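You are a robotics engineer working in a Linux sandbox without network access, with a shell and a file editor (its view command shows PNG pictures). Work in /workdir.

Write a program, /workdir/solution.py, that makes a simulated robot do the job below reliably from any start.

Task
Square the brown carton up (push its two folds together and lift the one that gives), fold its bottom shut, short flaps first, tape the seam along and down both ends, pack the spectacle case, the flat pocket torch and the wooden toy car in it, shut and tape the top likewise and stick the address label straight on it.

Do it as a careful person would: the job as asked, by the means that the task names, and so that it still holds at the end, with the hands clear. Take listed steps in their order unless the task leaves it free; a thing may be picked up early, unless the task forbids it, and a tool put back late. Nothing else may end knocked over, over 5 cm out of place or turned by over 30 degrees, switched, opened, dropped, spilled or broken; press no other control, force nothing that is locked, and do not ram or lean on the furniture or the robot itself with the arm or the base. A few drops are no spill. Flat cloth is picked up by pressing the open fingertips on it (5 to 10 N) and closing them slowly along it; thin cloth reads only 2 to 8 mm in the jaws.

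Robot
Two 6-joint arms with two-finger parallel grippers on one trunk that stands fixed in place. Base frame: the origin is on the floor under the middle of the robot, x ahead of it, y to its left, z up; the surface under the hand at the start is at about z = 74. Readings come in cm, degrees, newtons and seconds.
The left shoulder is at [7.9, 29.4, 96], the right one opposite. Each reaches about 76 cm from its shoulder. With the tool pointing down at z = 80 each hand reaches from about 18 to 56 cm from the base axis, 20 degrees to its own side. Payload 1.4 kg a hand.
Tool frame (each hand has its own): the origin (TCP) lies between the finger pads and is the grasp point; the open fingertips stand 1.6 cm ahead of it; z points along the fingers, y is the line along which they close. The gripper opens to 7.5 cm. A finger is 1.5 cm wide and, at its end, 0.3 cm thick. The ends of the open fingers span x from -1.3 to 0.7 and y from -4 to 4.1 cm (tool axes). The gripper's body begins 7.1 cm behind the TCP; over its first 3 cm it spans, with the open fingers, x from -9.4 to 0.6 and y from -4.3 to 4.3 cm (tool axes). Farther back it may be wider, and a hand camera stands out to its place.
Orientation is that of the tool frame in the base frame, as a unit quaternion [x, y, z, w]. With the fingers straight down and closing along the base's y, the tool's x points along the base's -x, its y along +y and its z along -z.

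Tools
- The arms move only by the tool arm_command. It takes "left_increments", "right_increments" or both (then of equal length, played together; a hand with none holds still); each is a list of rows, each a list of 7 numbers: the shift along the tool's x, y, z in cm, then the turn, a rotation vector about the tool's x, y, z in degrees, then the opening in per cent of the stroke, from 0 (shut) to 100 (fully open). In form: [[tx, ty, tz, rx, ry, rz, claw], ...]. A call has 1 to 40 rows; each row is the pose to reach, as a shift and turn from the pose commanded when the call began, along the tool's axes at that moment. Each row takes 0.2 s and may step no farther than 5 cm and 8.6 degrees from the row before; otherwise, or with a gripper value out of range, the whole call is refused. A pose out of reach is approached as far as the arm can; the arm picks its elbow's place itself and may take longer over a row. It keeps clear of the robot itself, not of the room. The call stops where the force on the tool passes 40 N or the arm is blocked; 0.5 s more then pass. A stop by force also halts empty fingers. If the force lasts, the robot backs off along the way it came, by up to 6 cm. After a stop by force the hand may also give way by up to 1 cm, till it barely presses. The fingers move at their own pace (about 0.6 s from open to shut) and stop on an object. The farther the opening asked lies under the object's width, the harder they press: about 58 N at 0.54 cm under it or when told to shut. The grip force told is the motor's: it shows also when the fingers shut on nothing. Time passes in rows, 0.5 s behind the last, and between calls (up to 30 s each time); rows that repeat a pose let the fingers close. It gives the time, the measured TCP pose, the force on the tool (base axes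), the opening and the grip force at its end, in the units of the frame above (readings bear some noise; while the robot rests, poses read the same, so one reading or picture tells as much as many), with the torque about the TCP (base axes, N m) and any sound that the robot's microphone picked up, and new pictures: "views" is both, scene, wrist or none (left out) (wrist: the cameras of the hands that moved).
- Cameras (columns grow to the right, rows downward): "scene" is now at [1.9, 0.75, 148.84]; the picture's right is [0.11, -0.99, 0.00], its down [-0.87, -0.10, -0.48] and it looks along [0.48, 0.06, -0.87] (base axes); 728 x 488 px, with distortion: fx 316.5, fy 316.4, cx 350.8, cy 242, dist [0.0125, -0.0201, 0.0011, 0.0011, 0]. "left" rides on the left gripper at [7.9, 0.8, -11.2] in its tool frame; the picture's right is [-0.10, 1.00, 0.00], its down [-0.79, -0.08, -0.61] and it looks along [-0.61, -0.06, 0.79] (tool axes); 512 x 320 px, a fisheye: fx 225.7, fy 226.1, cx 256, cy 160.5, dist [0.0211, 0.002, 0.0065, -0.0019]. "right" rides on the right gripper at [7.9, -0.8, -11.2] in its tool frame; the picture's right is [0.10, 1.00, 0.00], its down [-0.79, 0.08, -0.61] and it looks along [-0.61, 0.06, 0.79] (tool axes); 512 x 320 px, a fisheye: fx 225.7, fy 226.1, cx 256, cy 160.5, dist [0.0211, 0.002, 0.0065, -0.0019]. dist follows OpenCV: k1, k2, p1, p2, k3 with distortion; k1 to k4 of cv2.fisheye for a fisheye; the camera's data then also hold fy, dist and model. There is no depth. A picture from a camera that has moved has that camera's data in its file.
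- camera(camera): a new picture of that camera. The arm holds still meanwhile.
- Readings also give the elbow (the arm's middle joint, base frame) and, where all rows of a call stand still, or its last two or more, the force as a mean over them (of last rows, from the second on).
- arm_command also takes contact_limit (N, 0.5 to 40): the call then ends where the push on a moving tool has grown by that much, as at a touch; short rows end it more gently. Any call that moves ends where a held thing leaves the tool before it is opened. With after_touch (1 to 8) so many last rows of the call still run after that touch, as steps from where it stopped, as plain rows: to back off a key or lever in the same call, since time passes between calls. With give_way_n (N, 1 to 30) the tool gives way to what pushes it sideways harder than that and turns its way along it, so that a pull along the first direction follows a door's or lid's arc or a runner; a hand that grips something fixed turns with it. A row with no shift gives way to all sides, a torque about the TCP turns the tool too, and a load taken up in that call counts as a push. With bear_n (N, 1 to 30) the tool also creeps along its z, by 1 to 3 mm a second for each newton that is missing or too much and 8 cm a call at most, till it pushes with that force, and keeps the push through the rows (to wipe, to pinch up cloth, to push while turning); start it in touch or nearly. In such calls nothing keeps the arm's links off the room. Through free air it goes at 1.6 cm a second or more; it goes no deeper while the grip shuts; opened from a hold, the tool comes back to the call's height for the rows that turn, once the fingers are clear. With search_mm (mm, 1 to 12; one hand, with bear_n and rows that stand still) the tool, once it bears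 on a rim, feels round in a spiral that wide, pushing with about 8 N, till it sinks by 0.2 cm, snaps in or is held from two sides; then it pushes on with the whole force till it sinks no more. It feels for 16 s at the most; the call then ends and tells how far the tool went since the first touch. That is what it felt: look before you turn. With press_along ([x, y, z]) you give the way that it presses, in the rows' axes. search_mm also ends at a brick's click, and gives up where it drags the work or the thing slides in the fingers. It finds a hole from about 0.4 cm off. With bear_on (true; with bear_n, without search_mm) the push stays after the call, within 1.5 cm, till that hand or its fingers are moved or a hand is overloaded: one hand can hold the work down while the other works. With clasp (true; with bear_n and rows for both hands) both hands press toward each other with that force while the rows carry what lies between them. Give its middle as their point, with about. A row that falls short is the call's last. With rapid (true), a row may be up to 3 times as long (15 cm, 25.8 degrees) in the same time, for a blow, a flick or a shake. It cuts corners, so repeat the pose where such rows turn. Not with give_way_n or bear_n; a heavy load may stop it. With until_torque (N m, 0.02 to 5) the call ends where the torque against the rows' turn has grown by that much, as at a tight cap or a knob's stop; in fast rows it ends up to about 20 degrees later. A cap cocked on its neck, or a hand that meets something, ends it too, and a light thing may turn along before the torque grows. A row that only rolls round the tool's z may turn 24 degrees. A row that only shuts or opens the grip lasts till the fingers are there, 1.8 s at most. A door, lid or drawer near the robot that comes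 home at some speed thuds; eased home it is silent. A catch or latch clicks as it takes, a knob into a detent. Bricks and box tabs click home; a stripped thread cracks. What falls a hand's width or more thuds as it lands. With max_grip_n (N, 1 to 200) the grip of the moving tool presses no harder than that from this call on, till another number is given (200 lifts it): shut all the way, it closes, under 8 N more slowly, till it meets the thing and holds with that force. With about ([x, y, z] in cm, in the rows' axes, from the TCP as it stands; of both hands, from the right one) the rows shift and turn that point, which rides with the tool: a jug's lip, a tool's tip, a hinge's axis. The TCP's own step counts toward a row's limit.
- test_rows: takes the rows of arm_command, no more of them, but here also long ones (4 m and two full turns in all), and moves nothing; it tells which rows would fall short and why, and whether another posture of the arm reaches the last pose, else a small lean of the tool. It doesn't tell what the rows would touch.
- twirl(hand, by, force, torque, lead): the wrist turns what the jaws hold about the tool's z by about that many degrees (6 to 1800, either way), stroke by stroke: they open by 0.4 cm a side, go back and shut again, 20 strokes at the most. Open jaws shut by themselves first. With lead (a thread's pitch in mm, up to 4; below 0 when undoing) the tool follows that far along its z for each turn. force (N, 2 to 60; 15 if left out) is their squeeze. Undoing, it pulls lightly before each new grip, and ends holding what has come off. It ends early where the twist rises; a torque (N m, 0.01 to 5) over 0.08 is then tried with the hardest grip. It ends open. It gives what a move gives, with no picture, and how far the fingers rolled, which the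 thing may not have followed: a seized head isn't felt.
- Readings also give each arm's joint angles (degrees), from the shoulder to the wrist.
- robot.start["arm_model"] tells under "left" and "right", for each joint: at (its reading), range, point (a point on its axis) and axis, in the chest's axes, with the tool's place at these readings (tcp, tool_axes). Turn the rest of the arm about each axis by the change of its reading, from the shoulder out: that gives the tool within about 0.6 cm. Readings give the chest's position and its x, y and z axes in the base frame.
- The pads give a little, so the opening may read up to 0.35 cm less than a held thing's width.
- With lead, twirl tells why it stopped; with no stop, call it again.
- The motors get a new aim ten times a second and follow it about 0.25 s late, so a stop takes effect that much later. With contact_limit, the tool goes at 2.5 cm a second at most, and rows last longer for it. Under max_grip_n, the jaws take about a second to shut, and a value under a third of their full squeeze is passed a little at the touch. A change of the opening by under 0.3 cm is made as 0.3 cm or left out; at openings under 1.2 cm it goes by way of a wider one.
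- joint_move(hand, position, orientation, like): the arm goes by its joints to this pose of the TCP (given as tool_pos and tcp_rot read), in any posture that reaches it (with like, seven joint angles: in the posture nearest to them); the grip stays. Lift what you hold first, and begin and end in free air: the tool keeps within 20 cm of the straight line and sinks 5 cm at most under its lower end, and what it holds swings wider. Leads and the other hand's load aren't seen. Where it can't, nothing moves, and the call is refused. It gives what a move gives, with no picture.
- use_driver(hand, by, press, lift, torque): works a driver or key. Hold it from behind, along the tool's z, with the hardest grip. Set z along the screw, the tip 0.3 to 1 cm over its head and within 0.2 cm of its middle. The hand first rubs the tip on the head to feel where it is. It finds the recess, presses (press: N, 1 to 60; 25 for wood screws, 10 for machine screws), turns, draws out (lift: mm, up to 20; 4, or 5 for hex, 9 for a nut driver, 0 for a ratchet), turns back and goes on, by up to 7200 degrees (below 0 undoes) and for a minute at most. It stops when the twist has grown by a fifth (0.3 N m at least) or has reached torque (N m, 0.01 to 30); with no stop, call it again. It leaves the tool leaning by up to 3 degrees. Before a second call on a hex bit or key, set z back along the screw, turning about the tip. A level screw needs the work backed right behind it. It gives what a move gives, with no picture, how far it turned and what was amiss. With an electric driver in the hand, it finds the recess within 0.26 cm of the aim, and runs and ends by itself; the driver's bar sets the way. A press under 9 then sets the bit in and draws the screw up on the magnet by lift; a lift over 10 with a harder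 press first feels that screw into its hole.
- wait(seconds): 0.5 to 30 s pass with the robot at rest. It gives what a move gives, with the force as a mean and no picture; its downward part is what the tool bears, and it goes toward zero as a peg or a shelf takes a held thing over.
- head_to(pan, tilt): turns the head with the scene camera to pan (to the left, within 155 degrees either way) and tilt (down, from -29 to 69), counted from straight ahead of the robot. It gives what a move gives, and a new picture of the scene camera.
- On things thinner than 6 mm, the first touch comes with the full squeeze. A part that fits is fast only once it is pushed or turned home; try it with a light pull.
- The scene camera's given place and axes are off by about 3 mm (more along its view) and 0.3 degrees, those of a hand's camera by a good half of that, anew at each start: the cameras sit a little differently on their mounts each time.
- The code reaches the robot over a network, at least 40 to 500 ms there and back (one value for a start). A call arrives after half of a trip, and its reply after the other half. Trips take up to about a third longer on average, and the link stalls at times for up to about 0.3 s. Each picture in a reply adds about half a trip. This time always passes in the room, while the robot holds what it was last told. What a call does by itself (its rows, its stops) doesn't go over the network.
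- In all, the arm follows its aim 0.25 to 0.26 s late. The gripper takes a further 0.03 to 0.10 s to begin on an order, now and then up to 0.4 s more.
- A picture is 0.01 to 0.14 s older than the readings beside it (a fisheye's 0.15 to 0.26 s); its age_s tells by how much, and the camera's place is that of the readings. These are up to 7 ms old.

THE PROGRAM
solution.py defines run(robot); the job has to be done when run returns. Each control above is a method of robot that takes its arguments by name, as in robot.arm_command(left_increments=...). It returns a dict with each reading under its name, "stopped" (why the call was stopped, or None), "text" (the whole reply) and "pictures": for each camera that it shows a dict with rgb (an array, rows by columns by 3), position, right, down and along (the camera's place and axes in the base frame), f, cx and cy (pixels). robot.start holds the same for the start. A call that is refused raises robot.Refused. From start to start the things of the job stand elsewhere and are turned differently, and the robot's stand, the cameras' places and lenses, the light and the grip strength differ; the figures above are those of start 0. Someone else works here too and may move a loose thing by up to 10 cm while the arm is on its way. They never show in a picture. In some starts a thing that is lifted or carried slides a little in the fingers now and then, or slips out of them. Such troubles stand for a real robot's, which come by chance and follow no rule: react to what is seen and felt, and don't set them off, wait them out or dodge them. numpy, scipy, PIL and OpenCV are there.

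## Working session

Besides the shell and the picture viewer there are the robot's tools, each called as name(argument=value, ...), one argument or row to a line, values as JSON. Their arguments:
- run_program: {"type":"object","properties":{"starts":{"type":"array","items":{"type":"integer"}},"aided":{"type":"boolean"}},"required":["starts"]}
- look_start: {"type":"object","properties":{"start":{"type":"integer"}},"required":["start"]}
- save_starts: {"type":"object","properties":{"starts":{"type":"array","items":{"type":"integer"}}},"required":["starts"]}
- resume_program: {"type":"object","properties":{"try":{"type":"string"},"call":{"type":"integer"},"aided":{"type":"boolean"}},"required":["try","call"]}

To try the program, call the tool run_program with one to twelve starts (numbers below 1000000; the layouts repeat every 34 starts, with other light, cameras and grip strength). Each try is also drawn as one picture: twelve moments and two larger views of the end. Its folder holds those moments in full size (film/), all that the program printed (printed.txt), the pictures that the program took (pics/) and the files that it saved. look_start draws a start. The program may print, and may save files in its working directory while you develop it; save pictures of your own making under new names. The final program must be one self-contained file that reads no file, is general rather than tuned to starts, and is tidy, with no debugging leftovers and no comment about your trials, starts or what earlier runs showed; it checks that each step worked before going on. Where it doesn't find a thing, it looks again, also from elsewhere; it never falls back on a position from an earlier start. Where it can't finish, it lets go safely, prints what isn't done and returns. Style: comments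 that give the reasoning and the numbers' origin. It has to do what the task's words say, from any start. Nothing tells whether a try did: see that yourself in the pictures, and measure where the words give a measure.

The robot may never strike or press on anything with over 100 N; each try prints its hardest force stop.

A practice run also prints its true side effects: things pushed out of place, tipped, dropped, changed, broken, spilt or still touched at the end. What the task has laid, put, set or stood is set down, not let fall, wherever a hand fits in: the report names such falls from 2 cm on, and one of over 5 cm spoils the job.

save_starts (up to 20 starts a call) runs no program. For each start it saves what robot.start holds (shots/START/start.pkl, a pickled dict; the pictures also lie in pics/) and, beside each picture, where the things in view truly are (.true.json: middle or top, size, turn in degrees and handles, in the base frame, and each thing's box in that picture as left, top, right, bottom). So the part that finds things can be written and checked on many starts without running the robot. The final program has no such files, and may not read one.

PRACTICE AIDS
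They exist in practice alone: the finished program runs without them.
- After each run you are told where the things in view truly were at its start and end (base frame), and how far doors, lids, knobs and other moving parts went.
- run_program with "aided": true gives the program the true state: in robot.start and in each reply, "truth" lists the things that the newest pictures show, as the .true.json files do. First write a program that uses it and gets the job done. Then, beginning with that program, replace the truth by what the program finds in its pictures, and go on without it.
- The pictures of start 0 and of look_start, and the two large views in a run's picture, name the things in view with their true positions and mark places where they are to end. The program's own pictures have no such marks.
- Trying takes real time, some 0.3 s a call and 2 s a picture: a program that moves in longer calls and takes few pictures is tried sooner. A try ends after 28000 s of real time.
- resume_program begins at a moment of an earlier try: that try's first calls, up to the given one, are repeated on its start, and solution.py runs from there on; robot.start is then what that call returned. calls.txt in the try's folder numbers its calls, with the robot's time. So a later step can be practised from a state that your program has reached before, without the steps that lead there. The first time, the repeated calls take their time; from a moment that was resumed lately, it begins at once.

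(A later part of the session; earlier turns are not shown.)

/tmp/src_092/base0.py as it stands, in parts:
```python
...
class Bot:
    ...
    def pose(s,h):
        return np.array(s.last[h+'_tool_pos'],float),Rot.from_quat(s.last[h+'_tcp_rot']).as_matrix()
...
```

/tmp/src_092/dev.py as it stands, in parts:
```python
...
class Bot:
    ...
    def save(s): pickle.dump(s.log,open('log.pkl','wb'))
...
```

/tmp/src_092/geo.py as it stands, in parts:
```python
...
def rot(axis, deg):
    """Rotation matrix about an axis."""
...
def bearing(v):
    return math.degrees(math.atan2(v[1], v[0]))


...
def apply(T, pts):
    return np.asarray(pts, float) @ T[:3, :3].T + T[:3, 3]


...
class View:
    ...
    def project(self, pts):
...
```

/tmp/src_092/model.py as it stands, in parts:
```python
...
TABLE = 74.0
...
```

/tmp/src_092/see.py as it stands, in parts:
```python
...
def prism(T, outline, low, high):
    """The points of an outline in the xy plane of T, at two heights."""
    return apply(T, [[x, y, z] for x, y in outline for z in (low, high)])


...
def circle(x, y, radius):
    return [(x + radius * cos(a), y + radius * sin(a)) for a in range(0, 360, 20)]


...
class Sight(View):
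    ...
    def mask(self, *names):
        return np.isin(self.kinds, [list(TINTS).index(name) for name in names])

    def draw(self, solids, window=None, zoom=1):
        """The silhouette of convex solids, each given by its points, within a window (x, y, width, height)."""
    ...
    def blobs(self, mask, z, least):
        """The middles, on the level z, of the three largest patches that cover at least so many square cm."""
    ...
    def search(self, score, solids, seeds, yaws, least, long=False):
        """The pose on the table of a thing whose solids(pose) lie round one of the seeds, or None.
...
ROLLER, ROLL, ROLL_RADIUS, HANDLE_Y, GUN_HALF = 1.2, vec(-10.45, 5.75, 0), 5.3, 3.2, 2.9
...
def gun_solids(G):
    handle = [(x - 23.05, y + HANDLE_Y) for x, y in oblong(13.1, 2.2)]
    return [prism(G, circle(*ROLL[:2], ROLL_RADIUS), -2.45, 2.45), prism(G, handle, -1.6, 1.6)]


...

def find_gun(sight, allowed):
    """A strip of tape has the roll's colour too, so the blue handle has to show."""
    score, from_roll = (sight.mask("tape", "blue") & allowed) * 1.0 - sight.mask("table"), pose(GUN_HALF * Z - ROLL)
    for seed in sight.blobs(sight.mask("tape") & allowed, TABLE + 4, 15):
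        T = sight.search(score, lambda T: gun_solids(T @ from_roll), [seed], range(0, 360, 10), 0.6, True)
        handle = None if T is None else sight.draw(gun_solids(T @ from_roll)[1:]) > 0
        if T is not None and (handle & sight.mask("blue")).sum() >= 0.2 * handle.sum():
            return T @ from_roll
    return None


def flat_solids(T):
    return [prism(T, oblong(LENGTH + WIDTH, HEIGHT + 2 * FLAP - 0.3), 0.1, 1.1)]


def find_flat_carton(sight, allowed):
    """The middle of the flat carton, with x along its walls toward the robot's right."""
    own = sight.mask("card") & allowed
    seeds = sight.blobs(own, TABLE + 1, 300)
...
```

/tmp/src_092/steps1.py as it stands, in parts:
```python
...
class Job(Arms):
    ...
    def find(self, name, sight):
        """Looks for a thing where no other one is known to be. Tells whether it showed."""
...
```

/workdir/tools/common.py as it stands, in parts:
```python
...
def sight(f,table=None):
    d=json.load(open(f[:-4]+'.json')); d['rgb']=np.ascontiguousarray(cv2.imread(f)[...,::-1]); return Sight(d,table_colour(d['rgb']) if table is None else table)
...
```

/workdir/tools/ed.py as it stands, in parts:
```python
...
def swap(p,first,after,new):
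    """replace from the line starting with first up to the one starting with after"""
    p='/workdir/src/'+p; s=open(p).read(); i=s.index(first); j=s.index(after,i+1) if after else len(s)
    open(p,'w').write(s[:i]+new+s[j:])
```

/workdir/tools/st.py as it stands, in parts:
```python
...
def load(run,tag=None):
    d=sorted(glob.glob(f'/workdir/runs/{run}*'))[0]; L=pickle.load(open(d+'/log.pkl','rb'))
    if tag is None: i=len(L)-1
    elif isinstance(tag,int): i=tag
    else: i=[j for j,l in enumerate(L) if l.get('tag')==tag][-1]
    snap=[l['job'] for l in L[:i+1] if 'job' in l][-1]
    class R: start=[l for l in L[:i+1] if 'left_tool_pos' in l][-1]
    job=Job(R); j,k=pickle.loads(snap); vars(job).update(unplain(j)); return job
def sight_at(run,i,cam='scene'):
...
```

```bash
cd /workdir && ls runs/092_start224 && head -c 900 runs/092_start224/calls.txt && echo && tail -30 runs/092_start224/printed.txt | cut -c1-200 && cat src/dbg.py && cat tools/st.py
```

```text
calls.txt
film
film.png
log.pkl
pics
printed.txt
solution.py
1 3.2 s arm_command
2 6.9 s arm_command
3 8.4 s head_to
4 23.8 s arm_command
5 24.1 s camera
6 25.5 s arm_command
7 27.1 s arm_command
8 28.9 s arm_command
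9 30.5 s arm_command
10 32.0 s arm_command
11 33.4 s arm_command
12 35.0 s arm_command
13 36.8 s arm_command
14 38.2 s arm_command
15 42.1 s arm_command
16 48.2 s arm_command
17 52.5 s arm_command
18 52.8 s camera
19 54.7 s arm_command
20 55.6 s arm_command
21 56.6 s arm_command
22 57.7 s arm_command
23 58.6 s arm_command
24 59.7 s arm_command
25 60.7 s arm_command
26 61.8 s arm_command
27 62.8 s arm_command
28 63.8 s arm_command
29 65.0 s arm_command
30 66.0 s arm_command
31 67.1 s arm_command
32 68.0 s arm_command
33 69.0 s arm_command
34 70.0 s arm_command
35 71.0 s arm_command
36 72.0 s arm_command
37 73.8 s arm_command
38 75.6 s arm_command
39 77.4 s arm_command
40 79.0 s arm_command
41 81.2 s arm_command
42 82.4 s arm_command
43
   at #286  ['tape_seam:2711', 'search:1166']
   seen [ 43.3 -19.9  87. ] -47 90 moved [ 0.5 -0.4] err [-0.2 -0.3 -0. ] 0 true shear [] tilt 90
Trouble: cannot find the tape gun
   at #292  ['take_stock:3176', 'search:1166']
   seen [ 43.4 -19.9  87. ] -47 90 moved [ 0. -0.] err [-0.2 -0.3 -0. ] 0 true shear [] tilt 90
Trouble: cannot find the tape gun
   at #298  ['take_stock:3176', 'search:1166']
   seen [ 43.4 -19.9  87. ] -47 90 moved [0. 0.] err [-0.1 -0.3 -0. ] 0 true shear [] tilt 90
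Trouble: cannot find the tape gun
   at #304  ['take_stock:3176', 'search:1166']
   seen [ 43.4 -19.9  87. ] -47 90 moved [ 0. -0.] err [-0.1 -0.3 -0. ] 0 true shear [] tilt 90
Trouble: cannot find the tape gun
   at #310  ['take_stock:3176', 'search:1166']
Trouble: cannot find the tape gun
   at #315  ['return_gun:1516', 'search:1166']
   seen [ 43.5 -19.9  87. ] -47 90 moved [ 0. -0.] err [-0.1 -0.3 -0. ] 0 true shear [] tilt 90
Trouble: cannot find the tape gun
   at #321  ['take_stock:3176', 'search:1166']
   seen [ 43.4 -19.9  87. ] -47 90 moved [-0.1  0.1] err [-0.2 -0.2 -0. ] 0 true shear [] tilt 90
Trouble: cannot find the tape gun
   at #327  ['take_stock:3176', 'search:1166']
   seen [ 43.4 -19.9  87. ] -47 90 moved [ 0. -0.] err [-0.1 -0.3 -0. ] 0 true shear [] tilt 90
Trouble: cannot find the tape gun
   at #333  ['take_stock:3176', 'search:1166']
   seen [ 43.4 -19.9  87. ] -47 90 moved [ 0. -0.] err [-0.1 -0.3 -0. ] 0 true shear [] tilt 90
Trouble: cannot find the tape gun
   at #339  ['take_stock:3176', 'search:1166']
Not done: tape the bottom; turn the carton over; pack the goods; fold the top shut; tape the top; stick the label on; lay the tape gun back
== done #339 t780 cpu46
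                                                                                                                                                                                                        

import pickle, json, time, os, sys, itertools, traceback
np.set_printoptions(precision=1, suppress=True, linewidth=170)
VERBOSE=False; DRY=False; TRUTH={}; LOG=[]; KEEP={}; RESUME=None; JOB=[]
def snapshot(s): return pickle.dumps(({k:v for k,v in vars(s).items() if k not in('robot','now')},KEEP)) if False else pickle.dumps((plain({k:v for k,v in vars(s).items() if k not in('robot','now','random')}),plain(KEEP)))
def plain(v):
    if isinstance(v,Block): return ('#B',v.T,v.half*2)
    if isinstance(v,Carton): return ('#C',v.T,v.shear,v.upper,v.lower)
    if isinstance(v,dict): return {k:plain(x) for k,x in v.items()}
    if isinstance(v,list): return [plain(x) for x in v]
    return v
def unplain(v):
    if isinstance(v,tuple) and v and isinstance(v[0],str) and v[0] in('#B','#C'): return (Block if v[0]=='#B' else Carton)(*v[1:])
    if isinstance(v,dict): return {k:unplain(x) for k,x in v.items()}
    if isinstance(v,list): return [unplain(x) for x in v]
    return v
_note=Arms.note
def note(s,r):
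    if r.get('truth') and (r.get('pictures') or {}).get('scene') is not None:
        for k in [k for k,v in TRUTH.items() if 'now' in v]: del TRUTH[k]
    for t in r.get('truth') or []: TRUTH[t['name'].replace('brown carton ','')]=t
    LOG.append({k:v for k,v in r.items() if k!='pictures'})
    if 'heard:' in r.get('text',''):
        heard=r['text'].split('heard:')[1].split('\n')[0].strip()
        if heard.replace('rip','').strip(', ') not in('','nothing'): print('   heard',len(LOG)-1,heard[:60])
    return _note(s,r)
Arms.note=note
def mark(tag):
    s=JOB[0]; LOG[-1]['job']=snapshot(s); LOG[-1]['known']=dict(TRUTH); LOG[-1]['tag']=tag
    print(f"== {tag} #{len(LOG)-1} t{s.now['t']:.0f} cpu{time.process_time():.0f}")
_play=Arms.play
def play(s,paths,**k):
    for h,p in paths.items():
        m=min(solve(h,T)[1] for T in p)
        if m<-1: print('  !! margin',len(LOG),h,round(m,1),solve(h,min(p,key=lambda T:solve(h,T)[1]))[0].round(),[f.name for f in traceback.extract_stack() if f.name not in('play','glide','move','jaws','follow','travel','settle')][-1])
    try: _play(s,paths,**k)
    finally:
        r=s.now; LOG[-1]['job']=snapshot(s)
        notes=[l for l in r['text'].split('\n') if l and not any(l.startswith(w) for w in('t:','left_','right_','chest','head pan','left joints allow','right joints allow','stops so far','heard'))]
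        for h,p in paths.items():
            M=s.at(h); LOG[-1][h+'_cmd']=p[-1]
            if VERBOSE or r['stopped'] or notes: print(f"#{len(LOG)-1} t{r['t']:.0f} {h[0]}",M[:3,3].round(1),'e',(M[:3,3]-p[-1][:3,3]).round(1),round(gap(M,p[-1])[1]),'F',s.force(h).round(),'w',s.width(h),(r['stopped'] or '')[:90],' | '.join(notes)[:140])
Arms.play=play
_init=Job.__init__
def init(s,robot):
    _init(s,robot); JOB[:]=[s]
    if RESUME:
        import base64,zlib
        R=pickle.loads(zlib.decompress(base64.b64decode(RESUME))); TRUTH.update(R['truth'])
        j,k=pickle.loads(R['job']); vars(s).update(unplain(j)); KEEP.update(unplain(k))
    LOG[-1].update(job=snapshot(s),known=dict(TRUTH))
Job.__init__=init
WHY={}
def why(s,hand,way,opening=None,skip=(),work=None,mates=None,**k):
    out=[]; held=len(s.load[hand])
    for i,(T,w) in enumerate(zip(way,np.broadcast_to(opening,len(way)))):
        q,m=solve(hand,T); j=np.minimum(q-Q_LO,Q_HI-q); out.append((m/5,i,'q%d=%d'%(j.argmin(),q[j.argmin()]) if j.min()<=m+1e-6 else 'reach'))
        b=s.shape(hand,q,w); rest=np.delete(b[held:],FINGER_ENDS,0); ids=np.delete(np.arange(len(b)-held),FINGER_ENDS)
        for n,ks in s.blocks.items():
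            if n not in skip: out.append((room(b,ks),i,n))
        out.append((own_room(hand,b),i,'own')); out.append((2.5*((rest[:,2]-rest[:,3]).min()-TABLE),i,'table'))
        for n,blk in enumerate(work[i] if work else()):
            d=blk.distance(rest[:,:3])-rest[:,3]; out.append((2.5*d.min(),i,'work%d/ball%d'%(n,ids[d.argmin()])))
        if mates: out.append((between(b,mates[i]),i,'mate'))
    return '%s %s@%d=%.1f'%(hand[0],*min(out)[:0:-1],min(out)[0])
_choose=Arms.choose
def choose(s,hand,make,choices,cost=None,enough=3.0,**k):
    p=_choose(s,hand,make,choices,cost,enough,**k)
    if p.way: WHY[id(p.way)]=(p.way,why(s,hand,p.way,**k))
    return p
Arms.choose=choose
_feasible=feasible
def feasible(plan,what,least=-3.0):
    ways=plan.way.values() if isinstance(plan.way,dict) else [plan.way]
    if isinstance(plan.way,np.ndarray): return (print('  plan',round(float(plan.score),1),what,'()',plan.choice[0],plan.way[:2,3]) if VERBOSE or DRY or plan.score<0 or KEEP.get('plans') else 0) or _feasible(plan,what,least)
    if VERBOSE or DRY or plan.score<0 or KEEP.get('plans'): print('  plan',round(float(plan.score),1),what,tuple(plan.choice.values()) if isinstance(plan.choice,dict) else plan.choice,*[WHY.get(id(w),'--')[1] for w in ways])
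    return _feasible(plan,what,least)
def state(tag=''):
    t=TRUTH; c=t.get('brown carton',{})
    g=lambda k:round(t[k]['now']) if k in t else '-'
    if c: print('   TRUTH',tag,c.get('centre'),c.get('yaw'),c.get('tilt'),'walls',*[g(k+' wall') for k in('left','back','right')],'bot',*[g(k+' bottom flap') for k in('left','right','front','back')],'top',*[g(k+' top flap') for k in('left','right','front','back')])
def see(job,tag=''):
    if not DRY: job.look(); state(tag)
_see=Job.see_carton
def see_carton(s,guess,*a,**k):
    K=_see(s,guess,*a,**k); c=TRUTH.get('brown carton')
    if K is None: print('   carton not seen')
    elif c:
        e=min([K.side(i)[0]+.17*K.side(i)[2]-c['centre'] for i in(1,3)],key=np.linalg.norm); w=[TRUTH[n]['now'] for n in('left wall','right wall') if n in TRUTH]
        print('   seen',K.middle,round(bearing(K.seam)),round(K.shear),'moved',(K.middle-guess.middle)[:2],'err',e,round(wrap(bearing(K.seam)-c['yaw'],180)),'true shear',w[:1],'tilt',c['tilt'])
    return K
Job.see_carton=see_carton
def traced(f,n):
    def g(job,*a,**k):
        r=f(job,*a,**k)
        if KEEP.get('plans'): see(job)
        mark('moved '+a[0] if n.startswith('move_') else n+' '+a[0] if n=='pack_good' else n); return r
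    return g
for _n in 'slide_to bend_short_flap iron_short_flap spread_near_flap hold_short_flaps bend_long_flap iron_long_flaps draw_tape move_good move_gun slide_carton square_up stand_up set_square shut_end tape_seam lay_over turn_over pack_good take_label lay_label stick_label press_long_flaps spread_long_flaps take_stock return_gun survey'.split():
    if _n in globals(): globals()[_n]=traced(globals()[_n],_n)
STEPS=[(w,globals()[f.__name__]) for w,f in STEPS]
TRACE=False
def true_roller(job,seam):
    if DRY or TRACE<2: return ''
    job.look(); g=TRUTH.get('blue tape gun'); G=job.at('right')@inv(TAPING_GRIP); d=vec(*g['centre'])-apply(G,[-14.15,5,0]); return vec(d@seam.way,d@cross(seam.way,Z),d[2])
def true_label(job):
    l,c=TRUTH.get('address label'),TRUTH.get('brown carton')
    return l and c and 'true yaw %.0f'%wrap(l['yaw']-c['yaw'],90)+' tilt %d z'%l['tilt']+str(l.get('foot_top_z'))
def dry_patch():
    def roller(s,job):
        p=(job.aim['right']@inv(s.grip))[:3,3]-s.top; a,z=p@s.way,p[2]
        f=sys._getframe(1).f_locals.get('stages',[(0,3)])[-1]; a,z=f[0],f[1]
        return (END,-1,0) if a>END-.5 and z>0 else (a+2*(a<-10),1.2,0) if z>1.1 else (END*np.sign(a),z,0)
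    Arms.press=lambda s,h,T,f:s.move(h,T); Seam.centre=lambda *a:0; Squeeze.slack=lambda s:-1.2; Seam.roller=roller; _d=draw_tape; Sight0=type('S',(),dict(mask=lambda s,*a:np.zeros((2,2),bool),draw=lambda s,*a:np.ones((2,2)))); _l=Job.look; Job.look=lambda s,*a,**k:(_l(s,*a,**k),Sight0())[1]
    Job.review=lambda s,sight:True; globals().update(see_which=lambda job,*g:job.put_carton(g[1]) or job.park(*HANDS),flap_left_up=lambda job:0,flaps_ahead=lambda job:job.carton,seam_gapes=lambda job:False,see_label=lambda job,place:place); globals().update(shows_inside=lambda job,name:True,tape_shows=lambda job:True,draw_tape=lambda job:_d(job) or True)
def where(e):
    print('FAILED' if DRY else '   at #%d'%(len(LOG)-1),repr(e)[:100 if DRY else 0],[f'{f.name}:{f.lineno}' for f in traceback.extract_tb(e.__traceback__)[1:] if f.name not in('g','repeated','feasible','play','glide','move')])
    if DRY: raise SystemExit
def finish():
    pickle.dump(LOG,open('log.pkl','wb')); print(' '*2600)
def run(robot):
    job=Job(robot)
    try: main(job)
    except SystemExit: pass
    except Exception as e:
        print('FAILED',repr(e),[f'{f.name}:{f.lineno}' for f in traceback.extract_tb(e.__traceback__)[2:] if f.name not in('g','repeated','feasible','play','glide','move')]); KEEP['failed']=repr(e)
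    if not DRY: job.call('head_to',pan=150,tilt=-20); finish()
def probe(job,tag=''):
    see(job,tag)
    for h in HANDS: print('      ',h[0],'tip',job.tip(h),'lag',job.tip(h)-apply(job.aim[h],TIP),'F',job.force(h).round())

_follow=Squeeze.follow
def follow(s,stages,**k):
    if not KEEP.get('probe') or DRY or len(stages)<3 or stages[0][0]>stages[-1][0]: return _follow(s,stages,**k)
    for st in stages:
        _follow(s,[st],**k); j=s.job; j.look(); c=TRUTH['brown carton']; w=[TRUTH[n]['now'] for n in('left wall','right wall') if n in TRUTH]
        print('     cmd',st[0],round(st[1]),'true',w[:1],'tilt',c['tilt'],'z',c['centre'][2],'slack %.1f'%s.slack(),*[(j.tip(h)[2]-s.unloaded(h)[2]).round(1) for h in HANDS],*[j.force(h)[1:].round() for h in HANDS])
Squeeze.follow=follow
# exec(open('tools/st.py').read()); job=load('063','lay_gun_down')
import pickle,glob
exec(open('/workdir/solution.py').read().split("RESUME='")[0].split("RESUME=b")[0])
def load(run,tag=None):
    d=sorted(glob.glob(f'/workdir/runs/{run}*'))[0]; L=pickle.load(open(d+'/log.pkl','rb'))
    if tag is None: i=len(L)-1
    elif isinstance(tag,int): i=tag
    else: i=[j for j,l in enumerate(L) if l.get('tag')==tag][-1]
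    snap=[l['job'] for l in L[:i+1] if 'job' in l][-1]
    class R: start=[l for l in L[:i+1] if 'left_tool_pos' in l][-1]
    job=Job(R); j,k=pickle.loads(snap); vars(job).update(unplain(j)); return job
def sight_at(run,i,cam='scene'):
    import json
    d=sorted(glob.glob(f'/workdir/runs/{run}*'))[0]; pics=[p for p in sorted(glob.glob(d+'/pics/*.png'),key=lambda f:int(os.path.basename(f).split('_')[0])) if not os.path.basename(p).startswith('000')]
    idx=[int(l.split()[0]) for l in open(d+'/calls.txt') if l.split()[-1] in('camera','head_to')][-len(pics):]
    if os.path.exists(d+'/offset'): idx=[k-int(open(d+'/offset').read()) for k in idx]
    p=min((abs(k-i),p) for k,p in zip(idx,pics) if cam in os.path.basename(p))[1]
    j=json.load(open(p[:-4]+'.json')); j['rgb']=cv2.imread(p)[...,::-1].copy(); c=table_colour(j['rgb'])
    return Sight(j,c if c is not None else load(run,i).colours['scene'],None if cam=='scene' else load(run,i).at(cam)[:3,3])
```

```bash
cd /workdir && ./build e40 >/dev/null; cp solution.py /tmp/sol_bg.py; (LIM=0 nohup ./py tools/dry_bg.py 8 14 6 20 > /tmp/dry_a.txt 2>&1 &) ; cat src/geo.py | sed -n 1,236p
```

```text
import contextlib
import itertools
import math
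import re
from collections import namedtuple
from functools import lru_cache, partial

import numpy as np
import cv2
from scipy.ndimage import binary_fill_holes
from scipy.optimize import minimize
from scipy.spatial.transform import Rotation as Rot

X, Y, Z = np.eye(3)
HANDS = ("left", "right")


def vec(*v):
    return np.array(v, float)


def cos(deg):
    return math.cos(math.radians(deg))


def sin(deg):
    return math.sin(math.radians(deg))


def acos(c):
    return math.degrees(math.acos(max(-1.0, min(1.0, c))))


def unit(v):
    v = np.asarray(v, float)
    return v / math.sqrt(v @ v)


def cross(a, b):
    return vec(a[1] * b[2] - a[2] * b[1], a[2] * b[0] - a[0] * b[2], a[0] * b[1] - a[1] * b[0])


def rot(axis, deg):
    """Rotation matrix about an axis."""
    (x, y, z), c, s = unit(axis).tolist(), cos(deg), sin(deg)
    t = 1 - c
    return np.array([[c + x * x * t, x * y * t - z * s, x * z * t + y * s],
                     [x * y * t + z * s, c + y * y * t, y * z * t - x * s],
                     [x * z * t - y * s, y * z * t + x * s, c + z * z * t]])


def rotvec(R):
    return Rot.from_matrix(R).as_rotvec(degrees=True)


def from_rotvec(v):
    return Rot.from_rotvec(np.array(v, float), degrees=True).as_matrix()


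def frame(z, y=None, x=None):
    """Axes (as columns) from the z axis and a hint for y or x."""
    z = unit(z)
    if y is not None:
        y = unit(y - z * np.dot(y, z))
        return np.column_stack([cross(y, z), y, z])
    x = unit(x - z * np.dot(x, z))
    return np.column_stack([x, cross(z, x), z])


def heading(deg):
    return vec(cos(deg), sin(deg), 0)


def bearing(v):
    return math.degrees(math.atan2(v[1], v[0]))


def wrap(deg, period=360):
    return (deg + period / 2) % period - period / 2


def pose(p, R=np.eye(3)):
    T = np.eye(4)
    T[:3, :3], T[:3, 3] = R, p
    return T


def inv(T):
    return pose(-T[:3, :3].T @ T[:3, 3], T[:3, :3].T)


def apply(T, pts):
    return np.asarray(pts, float) @ T[:3, :3].T + T[:3, 3]


def shifted(T, d):
    return pose(T[:3, 3] + d, T[:3, :3])


def turned(T, axis, deg, about):
    """The pose T after a turn about an axis through a point."""
    R = rot(axis, deg)
    return pose(about + R @ (T[:3, 3] - about), R @ T[:3, :3])


def gap(A, B):
    """Distance (cm) and angle (degrees) between two poses."""
    return np.linalg.norm(A[:3, 3] - B[:3, 3]), acos((np.sum(A[:3, :3] * B[:3, :3]) - 1) / 2)


def blend(A, B, t):
    turn = from_rotvec(rotvec(A[:3, :3].T @ B[:3, :3]) * t)
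    return pose(A[:3, 3] * (1 - t) + B[:3, 3] * t, A[:3, :3] @ turn)


DOWN = frame(-Z, y=Y)

# ---------------------------------------------------------------- kinematics
# Link lengths from arm_model. The angles here are the same for both arms: yaw, shoulder,
# elbow, wrist pitch, wrist yaw, roll; all zero is upper arm upright and tool straight ahead.
BASE = {"left": vec(6, 30, 96), "right": vec(6, -30, 96)}
UPPER, FORE, WRIST, TOOL = vec(0, 0, 26.4), vec(24.5, 0, 6), vec(7.4, 0, 0), vec(16.63, 0, -4.4)
TOOL_AXES = frame(X, y=Y)
Q_LO, Q_HI = vec(-148, -88, -88, -88, -88, -118), vec(148, 118, 85, 88, 88, 118)


def angles_of(hand, reading):
    a, side = reading, (1 if hand == "right" else -1)
    return vec(side * a[0], a[1], a[3] - 90, a[4], -side * (a[5] - 90), side * a[6])


def chain(hand, q):
    """Tool pose and the places of shoulder, elbow, wrist pitch and wrist yaw joints."""
    R = rot(Z, q[0])
    pts = [BASE[hand] + R @ vec(2, 0, 0)]
    for a, link in zip(q[1:4], (UPPER, FORE, WRIST)):
        R = R @ rot(Y, a)
        pts.append(pts[-1] + R @ link)
    R = R @ rot(Z, q[4]) @ rot(X, q[5])
    return pose(pts[-1] + R @ TOOL, R @ TOOL_AXES), np.array(pts)


def solve(hand, T):
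    """Joint angles (elbow up) for a tool pose, and the room in degrees to the nearest limit."""
    R = T[:3, :3] @ TOOL_AXES.T
    w = T[:3, 3] - R @ TOOL - BASE[hand]
    yaw = bearing(w)
    M = rot(Z, -yaw) @ R
    pitch, swing, roll = bearing((M[0, 0], -M[2, 0])), 90 - acos(M[1, 0]), bearing((M[1, 1], -M[1, 2]))
    r = math.hypot(w[0], w[1]) - 2 - WRIST[0] * cos(pitch)
    h = w[2] + WRIST[0] * sin(pitch)
    a, b, d = UPPER[2], math.hypot(*FORE), math.hypot(r, h)
    shoulder = bearing((h, r)) - acos((d * d + a * a - b * b) / (2 * a * d))
    elbow = acos((d * d - a * a - b * b) / (2 * a * b)) - bearing((FORE[2], FORE[0]))
    q = vec(yaw, shoulder, elbow, wrap(pitch - shoulder - elbow), swing, roll)
    # A nearly straight elbow counts as a limit too: 1 cm of reach is worth 5 degrees.
    return q, min((q - Q_LO).min(), (Q_HI - q).min(), 5 * (a + b - 0.3 - d))


# ---------------------------------------------------------------- cameras
class View:
    """One picture with its camera model."""

    def __init__(self, pic):
        self.rgb = np.ascontiguousarray(pic["rgb"])
        self.T = pose(pic["position"], np.column_stack([pic["right"], pic["down"], pic["along"]]))
        u, _, vt = np.linalg.svd(self.T[:3, :3])
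        self.T[:3, :3] = u @ vt
        self.K = np.array([[pic["f"], 0, pic["cx"]], [0, pic.get("fy", pic["f"]), pic["cy"]], [0, 0, 1.0]])
        self.dist = np.array(pic.get("dist", np.zeros(5)), float)
        self.fisheye = pic.get("model") == "fisheye"

    def project(self, pts):
        c = apply(inv(self.T), pts)
        x, y, z = c[..., 0], c[..., 1], c[..., 2]
        k = self.dist
        if self.fisheye:
            r = np.hypot(x, y) + 1e-9
            t = np.arctan2(r, z)
            s = t * (1 + k[0] * t**2 + k[1] * t**4 + k[2] * t**6 + k[3] * t**8) / r
            u, v = x * s, y * s
        else:
            z = np.maximum(z, 1e-3)
            x, y = np.clip(x / z, -1.6, 1.6), np.clip(y / z, -1.6, 1.6)
            r2 = x * x + y * y
            s = 1 + k[0] * r2 + k[1] * r2**2 + k[4] * r2**3
            u = x * s + 2 * k[2] * x * y + k[3] * (r2 + 2 * x * x)
            v = y * s + k[2] * (r2 + 2 * y * y) + 2 * k[3] * x * y
        return np.stack([u * self.K[0, 0] + self.K[0, 2], v * self.K[1, 1] + self.K[1, 2]], -1)

    def rays(self, px):
        px = np.asarray(px, float).reshape(-1, 1, 2)
        if self.fisheye:
            n = (px[:, 0] - self.K[:2, 2]) / np.diag(self.K)[:2]
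            s = np.linalg.norm(n, axis=1) + 1e-9
            t, k = s.copy(), self.dist
            for _ in range(6):
                t = s / (1 + k[0] * t**2 + k[1] * t**4 + k[2] * t**6 + k[3] * t**8)
            d = np.column_stack([n * (np.sin(t) / s)[:, None], np.cos(t)])
        else:
            n = cv2.undistortPoints(px, self.K, self.dist)[:, 0]
            d = np.column_stack([n, np.ones(len(n))])
            d /= np.linalg.norm(d, axis=1)[:, None]
        return d @ self.T[:3, :3].T

    def on_plane(self, px, point, normal=Z):
        d, o = self.rays(px), self.T[:3, 3]
        return o + d * (np.dot(point - o, normal) / (d @ normal))[:, None]

    def warp(self, origin, du, dv, size, image=None):
        """Square-on picture of a plane: pixel (i, j) shows origin + i * du + j * dv."""
        i, j = np.meshgrid(np.arange(size[0]), np.arange(size[1]))
        px = self.project(origin + i[..., None] * du + j[..., None] * dv).astype(np.float32)
        return cv2.remap(self.rgb if image is None else image, px[..., 0], px[..., 1], cv2.INTER_LINEAR)


def jacobian(hand, q):
    """Rows: TCP shift (cm) and turn (rad) for a radian of each joint."""
    T, pts = chain(hand, q)
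    R = rot(Z, q[0])
    side = R @ Y
    axes = [Z, side, side, side, R @ rot(Y, q[1] + q[2] + q[3]) @ Z, T[:3, 2]]
    points = [BASE[hand], *pts, pts[3]]
    return np.array([[*cross(a, T[:3, 3] - p), *a] for a, p in zip(axes, points)]).T


# Stiffness of the joints (N m / rad), fitted to the lag and the force read while pressing.
STIFFNESS = vec(300, 280, 200, 15, 14, 10.3)


def loaded(hand, T, *pushes):
    """The command under which the soft arm stands at T while it exerts each (force, point)."""
    q = solve(hand, T)[0]
    J = jacobian(hand, q)
    torque = sum(J[:3].T @ force + J[3:].T @ cross(at - T[:3, 3], force) for force, at in pushes) / 100
    return chain(hand, q + np.degrees(torque / STIFFNESS))[0]
```

```bash
cd /workdir && ./py tools/pic.py 092_start224 283 -c 1 -s 1 && cp /tmp/m.png /tmp/a.png && ./py tools/pic.py 092_start210 242 -c 1 -s 1 && cp /tmp/m.png /tmp/b.png && ./py tools/pic.py 092_start213 472 -c 1 -s 1 && cp /tmp/m.png /tmp/c.png && ./py tools/pic.py 084_start154 630 -c 1 -s 1 && cp /tmp/m.png /tmp/d.png && python3 -c "
from PIL import Image
im=[Image.open('/tmp/%s.png'%n) for n in 'abcd']
w,h=im[0].size
o=Image.new('RGB',(2*w,2*h))
for i,x in enumerate(im): o.paste(x,(i%2*w,i//2*h))
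o.save('/tmp/m.png'); print(o.size)"; for r in "092_start224 283" "092_start210 242" "092_start213 472" "084_start154 630"; do set -- $r; ./py tools/tr.py $1 $(($2-1)) $(($2+2)) gun | tail -1; done; sed -n 1,75p src/model.py
```

```text
(640, 600)
471 blue tape gun [57.4, -71.1, 76.9] 36.0 0


# ---------------------------------------------------------------- shapes
TABLE = 74.0
TIP = vec(-0.3, 0, 1.6)  # middle of the finger ends in the tool frame


class Block:
    """A box in the room: the pose of its middle and its half sizes."""

    def __init__(self, T, size):
        self.T, self.half = T, np.asarray(size, float) / 2

    def distance(self, pts):
        d = np.abs((pts - self.T[:3, 3]) @ self.T[:3, :3]) - self.half
        return np.linalg.norm(np.maximum(d, 0), axis=-1) + np.minimum(d.max(-1), 0)

    def balls(self, radius=1.5):
        """Balls that roughly fill the block."""
        radius = min(radius, *self.half)
        rows = [np.linspace(radius - h, h - radius, int(np.ceil(h / 2))) if h > 2 else [0] for h in self.half]
        middles = apply(self.T, list(itertools.product(*rows)))
        return np.column_stack([middles, np.full(len(middles), radius)])


def filled(blocks):
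    return np.vstack([block.balls() for block in blocks])


# The stand with the plate that carries the arms, and the mast of the head. They are measured in the scene picture;
# the robot keeps another 1.8 cm round the stand.
TRUNK = [Block(pose([4.3, 0, 71.3]), (24, 86, 40)), Block(pose([-3, 0, 120]), (8, 8, 62))]

# Balls round a shoulder and the upper arm that stands on it.
SHOULDER = {hand: np.array([[*(BASE[hand] + up * Z), 6.0] for up in (0, 7)]) for hand in HANDS}

# Balls (x, y, z, radius) that cover a finger, with y counted from its pad, and the rest of a hand.
FINGER = np.array([[0.3, 0.15, 1.35, 0.25], [-1, 0.15, 1.35, 0.25], [0.1, 0.5, -1.5, 0.5], [-3.1, 0.5, -1.5, 0.5],
                   [-1.5, 0.5, -1.5, 0.5], *([x, 0.7, -3.1, 0.7] for x in (-0.1, -1.9, -3.7, -5.5)),
                   *([x, 1.0, -4.8, 1.0] for x in (-0.3, -2.3, -4.4, -6.4)), [-8.4, 1.0, -5.2, 1.0]])
FINGER_ENDS = [i + first for first in (0, len(FINGER)) for i in range(3)]
PALM = np.array([[x, y, -8.3, 1.4] for x in (-0.6, -4.4, -8.2) for y in (-3.1, 0, 3.1)]
                + [[-4.4, 0, -12.5, 3.6], [-4.4, 0, -16.6, 4.0], [3, 0, -11.8, 1.0], [8.2, 0, -11.8, 2.4]])


def balls(hand, q, opening=0.0):
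    """Balls that cover the hand and the arm, in the base frame."""
    T, joints = chain(hand, q)
    finger = FINGER + vec(0, opening / 2, 0, 0)
    local = np.vstack([finger, finger * vec(1, -1, 1, 1), PALM])
    shoulder, elbow, wrist = joints[:3]
    motor = joints[3] + 7 * rot(Z, q[0]) @ rot(Y, sum(q[1:4])) @ Z
    arm = [[*motor, 3.3], [*wrist, 4.5], [*elbow, 5.5]] + [[*(elbow + (wrist - elbow) * t), 4.5] for t in (0.25, 0.5, 0.75)]
    arm += [[*(shoulder + (elbow - shoulder) * t), 4.0] for t in (0.5, 0.75)]
    return np.vstack([np.column_stack([apply(T, local[:, :3]), local[:, 3]]), arm])


def room(b, blocks):
    """Least distance between balls and blocks."""
    return min([(k.distance(b[:, :3]) - b[:, 3]).min() for k in blocks], default=99.0)


def apart(a, b):
    """Least distance between two sets of balls."""
    return (np.linalg.norm(a[:, None, :3] - b[None, :, :3], axis=-1) - a[:, None, 3] - b[None, :, 3]).min()


def between(a, b):
    """Room between two arms, less what the robot itself keeps: 1.5 cm, and 4.8 round an elbow and a square forearm.

    The last 49 balls are the arm's own; any before them cover what it holds, of which the robot knows nothing.
    """
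    kept = np.full((len(a), len(b)), 1.5)
    kept[-6:-2] = kept[:, -6:-2] = 3.3
    kept[-6:-2, -49:] = kept[-49:, -6:-2] = 4.8
```

View /tmp/m.png

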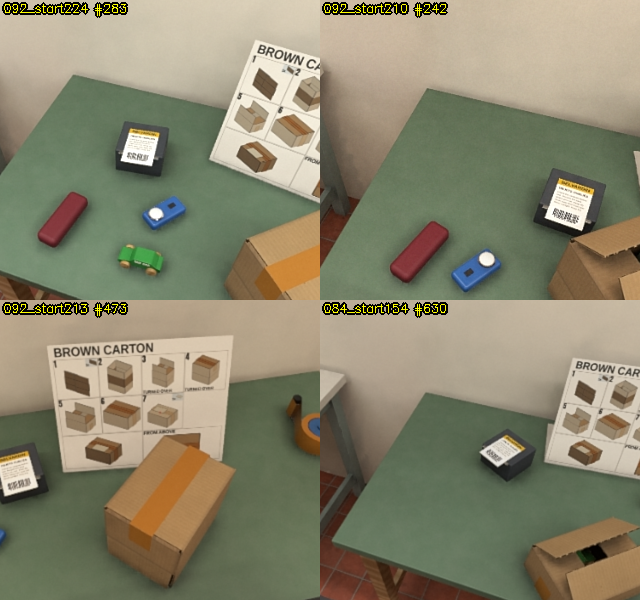

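```bash
cd /workdir && cat > /tmp/v.py <<'E'
exec(open('/workdir/tools/st.py').read())
ims=[]
for run,i in (('092_start224',283),('092_start210',242),('092_start213',472),('084_start154',630)):
    L=pickle.load(open(f'/workdir/runs/{run}/log.pkl','rb'))
    for j in range(i-2,i+8):
        t=[t for t in L[j].get('truth') or [] if 'gun' in t['name']]
        if t: print(run,j,t[0]); break
    s=sight_at(run,j); ims.append(cv2.resize(s.rgb[80:400,380:728],None,fx=1.5,fy=1.5))
cv2.imwrite('/tmp/m.png',np.vstack([np.hstack(ims[:2]),np.hstack(ims[2:])])[...,::-1])
E
./py /tmp/v.py; cat /tmp/dry_a.txt
```

```text
092_start213 470 {'name': 'blue tape gun', 'centre': [57.4, -71.1, 76.9], 'size': [30.7, 12.5, 5.8], 'yaw': 36.0, 'tilt': 0, 'foot_top_z': [74.0, 79.8], 'handles': [[50.8, -78.0, 76.9]]}
```

View /tmp/m.png

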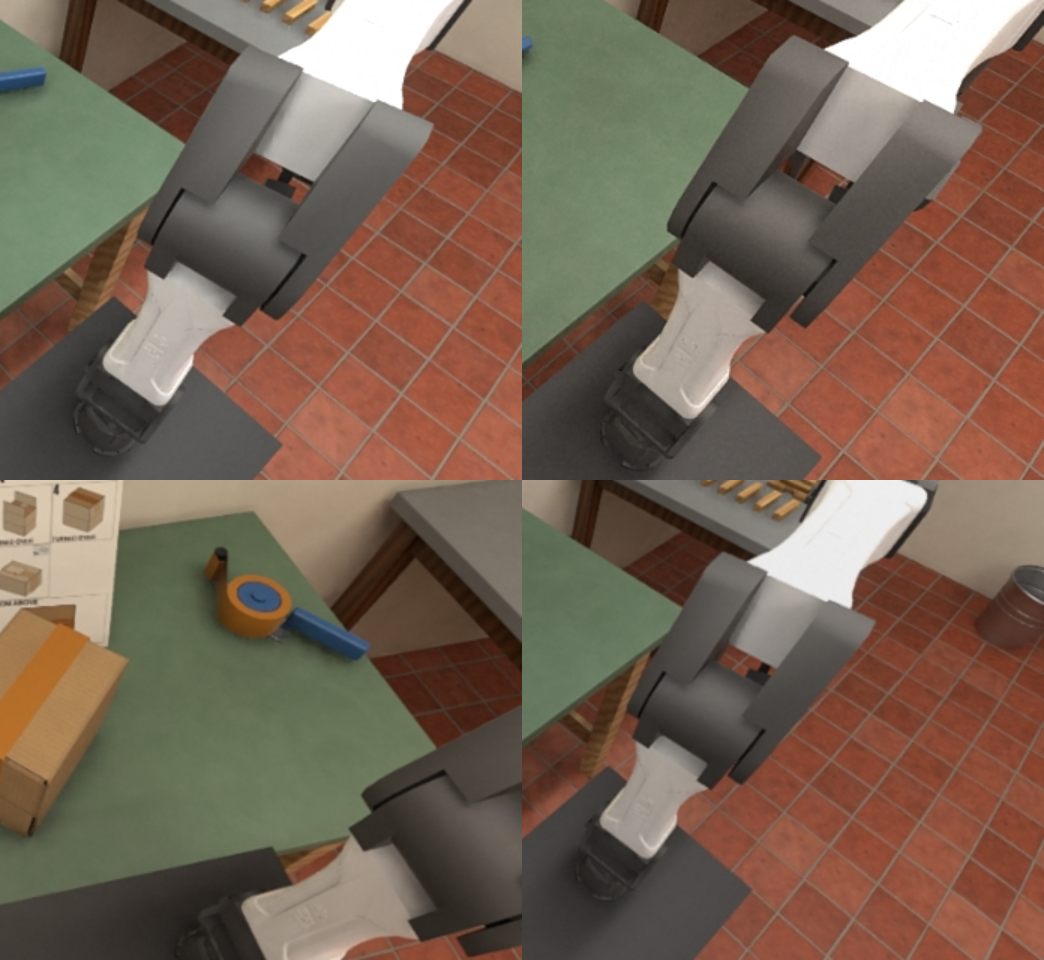

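```bash
cd /workdir && cat > /tmp/v.py <<'E'
exec(open('/workdir/tools/st.py').read())
ims=[]
for run,i in (('092_start224',283),('092_start210',242),('084_start154',630)):
    L=pickle.load(open(f'/workdir/runs/{run}/log.pkl','rb'))
    for j in range(i-4,min(len(L),i+6)):
        t=[t for t in L[j].get('truth') or [] if 'gun' in t['name']]
        print(run,j,L[j].get('head pan, tilt'),t[:1],[t['name'] for t in L[j].get('truth') or []][:3])
    for j in (i,i+1):
        s=sight_at(run,j); ims.append(cv2.resize(s.rgb,None,fx=.7,fy=.7))
cv2.imwrite('/tmp/m.png',np.vstack([np.hstack(ims[k:k+2]) for k in (0,2,4)])[...,::-1])
E
./py /tmp/v.py | cut -c1-220; cat /tmp/dry_a.txt
```

```text
092_start224 279 [-11.9, 58.1] [{'name': 'blue tape gun', 'centre': [69.5, -63.5, 76.7], 'size': [30.7, 12.5, 5.8], 'yaw': 68.0, 'tilt': 176, 'foot_top_z': [72.7, 80.7], 'handles': [[64.3, -71.5, 76.1]]}] ['brown carton'
092_start224 280 [-11.9, 58.1] [{'name': 'blue tape gun', 'centre': [69.1, -63.4, 76.8], 'size': [30.7, 12.5, 5.8], 'yaw': 68.0, 'tilt': 174, 'foot_top_z': [72.5, 81.0], 'handles': [[63.9, -71.4, 76.1]]}] ['brown carton'
092_start224 281 [-11.9, 58.1] [] ['brown carton', 'brown carton inside', 'flat pocket torch']
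092_start224 282 None [] ['brown carton', 'spectacle case', 'brown carton inside']
092_start224 283 [20.1, 55.0] [] ['brown carton', 'spectacle case', 'brown carton inside']
092_start224 284 [-40.0, 55.0] [] ['brown carton', 'spectacle case', 'brown carton inside']
092_start224 285 [-12.0, 39.9] [] ['brown carton', 'spectacle case', 'brown carton inside']
092_start224 286 [-12.0, 57.9] [] ['brown carton', 'spectacle case', 'brown carton inside']
092_start224 287 None [] ['brown carton', 'spectacle case', 'brown carton inside']
092_start224 288 None [] ['brown carton', 'spectacle case', 'brown carton inside']
092_start210 238 [-11.9, 58.0] [{'name': 'blue tape gun', 'centre': [72.1, -60.5, 78.5], 'size': [30.7, 12.5, 5.8], 'yaw': 91.0, 'tilt': 138, 'foot_top_z': [70.9, 86.1], 'handles': [[70.9, -69.7, 76.5]]}] ['brown carton'
092_start210 239 [-11.9, 58.0] [{'name': 'blue tape gun', 'centre': [72.1, -60.5, 78.5], 'size': [30.7, 12.5, 5.8], 'yaw': 91.0, 'tilt': 138, 'foot_top_z': [70.9, 86.1], 'handles': [[70.9, -69.7, 76.5]]}] ['brown carton'
092_start210 240 [-11.9, 58.0] [] ['brown carton', 'spectacle case', 'brown carton inside']
092_start210 241 None [] ['brown carton', 'spectacle case', 'brown carton inside']
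092_start210 242 [19.9, 54.9] [] ['brown carton', 'spectacle case', 'brown carton inside']
092_start210 243 [-40.0, 54.9] [] ['brown carton', 'spectacle case', 'brown carton inside']
092_start210 244 [-12.0, 39.9] [] ['brown carton', 'spectacle case', 'brown carton inside']
092_start210 245 [-12.0, 57.9] [] ['brown carton', 'spectacle case', 'brown carton inside']
092_start210 246 None [] ['brown carton', 'spectacle case', 'brown carton inside']
092_start210 247 None [] ['brown carton', 'spectacle case', 'brown carton inside']
084_start154 626 [-11.9, 58.0] [{'name': 'blue tape gun', 'centre': [77.3, -49.1, 76.7], 'size': [30.7, 12.5, 5.8], 'yaw': 89.0, 'tilt': 175, 'foot_top_z': [72.6, 80.9], 'handles': [[75.5, -58.4, 76.1]]}] ['wooden toy ca
084_start154 627 [-11.9, 58.0] [{'name': 'blue tape gun', 'centre': [77.4, -49.1, 76.7], 'size': [30.7, 12.5, 5.8], 'yaw': 89.0, 'tilt': 176, 'foot_top_z': [72.7, 80.8], 'handles': [[75.5, -58.4, 76.1]]}] ['wooden toy ca
084_start154 628 [-11.9, 58.0] [] ['wooden toy car', 'address label']
084_start154 629 None [] ['wooden toy car', 'address label']
084_start154 630 [20.0, 55.1] [] ['wooden toy car', 'address label']
084_start154 631 [-40.1, 55.1] [] ['wooden toy car', 'address label']
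084_start154 632 [-12.0, 40.0] [] ['wooden toy car', 'address label']
084_start154 633 [-12.0, 57.9] [] ['wooden toy car', 'address label']
084_start154 634 None [] ['wooden toy car', 'address label']
084_start154 635 None [] ['wooden toy car', 'address label']
margin left off_flap => 8:-2.8 
move the wooden toy car  => 8:-1.3 
reach the carton's folds l own@2 r q3@6 => 6:-0.7 
stand the carton up l own@0 => 6:-22.7 20:-0.7 
FAILED Failed('found no way to stand the carton up') form_carton:3173', 'stand_up:1940'] => 6 
```

View /tmp/m.png

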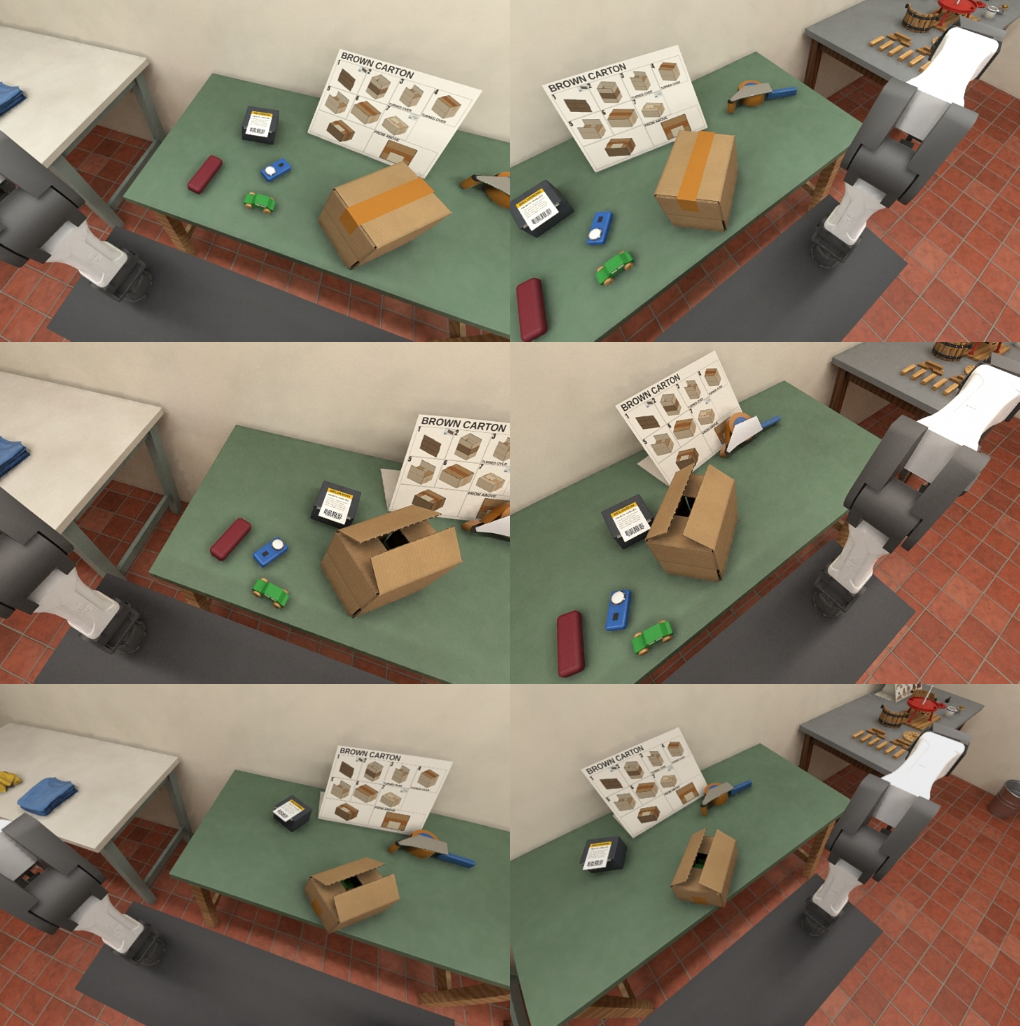

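```bash
cd /workdir && cat > /tmp/p1.py <<'E'
exec(open('/workdir/tools/ed.py').read())
swap('see.py','def find_gun(sight, allowed):','def flat_solids(T):','''def find_gun(sight, allowed):
    """A strip of tape has the roll's colour too, so the blue handle has to show. The roll's blue hub shows from above,
    unless the gun has fallen on its back, where a grey plate covers it."""
    plate = sight.mask("grey") & (sight.light > -0.7)
    for seed, on_back in itertools.product(sight.blobs(sight.mask("tape") & allowed, TABLE + 4, 15), (False, True)):
        from_roll = pose(GUN_HALF * Z, rot(X, 180 * on_back)) @ pose(-ROLL)
        score = ((sight.mask("tape", "blue") | plate & on_back) & allowed) * 1.0 - sight.mask("table")
        T = sight.search(score, lambda T: gun_solids(T @ from_roll), [seed], range(0, 360, 10), 0.6, True)
        if T is not None:
            handle = sight.draw(gun_solids(T @ from_roll)[1:]) > 0
            hub = sight.draw([prism(T, circle(0, 0, 2.5), 5.5, 5.5)]) > 0
            shows = (handle & sight.mask("blue")).sum() >= 0.2 * handle.sum()
            if shows and on_back == ((hub & plate).sum() > 0.3 * hub.sum() + (hub & sight.mask("blue")).sum()):
                return T @ from_roll
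    return None


''')
E
python3 /tmp/p1.py && ./build e40 > /dev/null && cat > /tmp/v.py <<'E'
exec(open('/workdir/tools/st.py').read())
ims=[]
def show(run,i,cam='scene'):
    job=load(run,i); s=sight_at(run,i,cam); t=time.time(); ok=job.find('tape gun',s); G=job.places.get('tape gun')
    print(run,i,cam,ok,ok and (apply(G,[-14.15,5,0]),round(bearing(G[:3,0])),G[2,2]),'%.1fs'%(time.time()-t))
    return s,ok,G
for run,i in (('092_start224',284),('092_start224',285),('092_start224',286),('092_start210',243),('092_start210',244),('084_start154',631),('084_start154',632),('084_start154',633),('092_start213',472)):
    s,ok,G=show(run,i); im=s.rgb.copy()
    if ok:
        c,_=cv2.findContours(s.draw(gun_solids(G)),cv2.RETR_EXTERNAL,cv2.CHAIN_APPROX_NONE); cv2.drawContours(im,c,-1,(255,0,255),1)
    p=s.project([[70,-60,76]])[0].astype(int); x=np.clip(p[0]-80,0,728-160); y=np.clip(p[1]-55,0,488-110)
    ims.append(cv2.resize(im[y:y+110,x:x+160],None,fx=2,fy=2))
cv2.imwrite('/tmp/m.png',np.vstack([np.hstack(ims[k:k+3]) for k in (0,3,6)])[...,::-1])
E
./py /tmp/v.py | cut -c1-220
```

```text
092_start224 284 scene True (array([ 68.9, -63.9,  76.9]), 63, np.float64(-1.0)) 0.2s
092_start224 285 scene True (array([ 68.8, -63.8,  76.9]), 63, np.float64(-1.0)) 0.2s
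092_start224 286 scene True (array([ 68.8, -63.9,  76.9]), 63, np.float64(-1.0)) 0.2s
092_start210 243 scene False False 0.0s
092_start210 244 scene False False 0.0s
084_start154 631 scene False False 0.2s
084_start154 632 scene False False 0.0s
084_start154 633 scene False False 0.2s
092_start213 472 scene True (array([ 57.3, -70.9,  76.9]), 37, np.float64(1.0)) 0.1s
```

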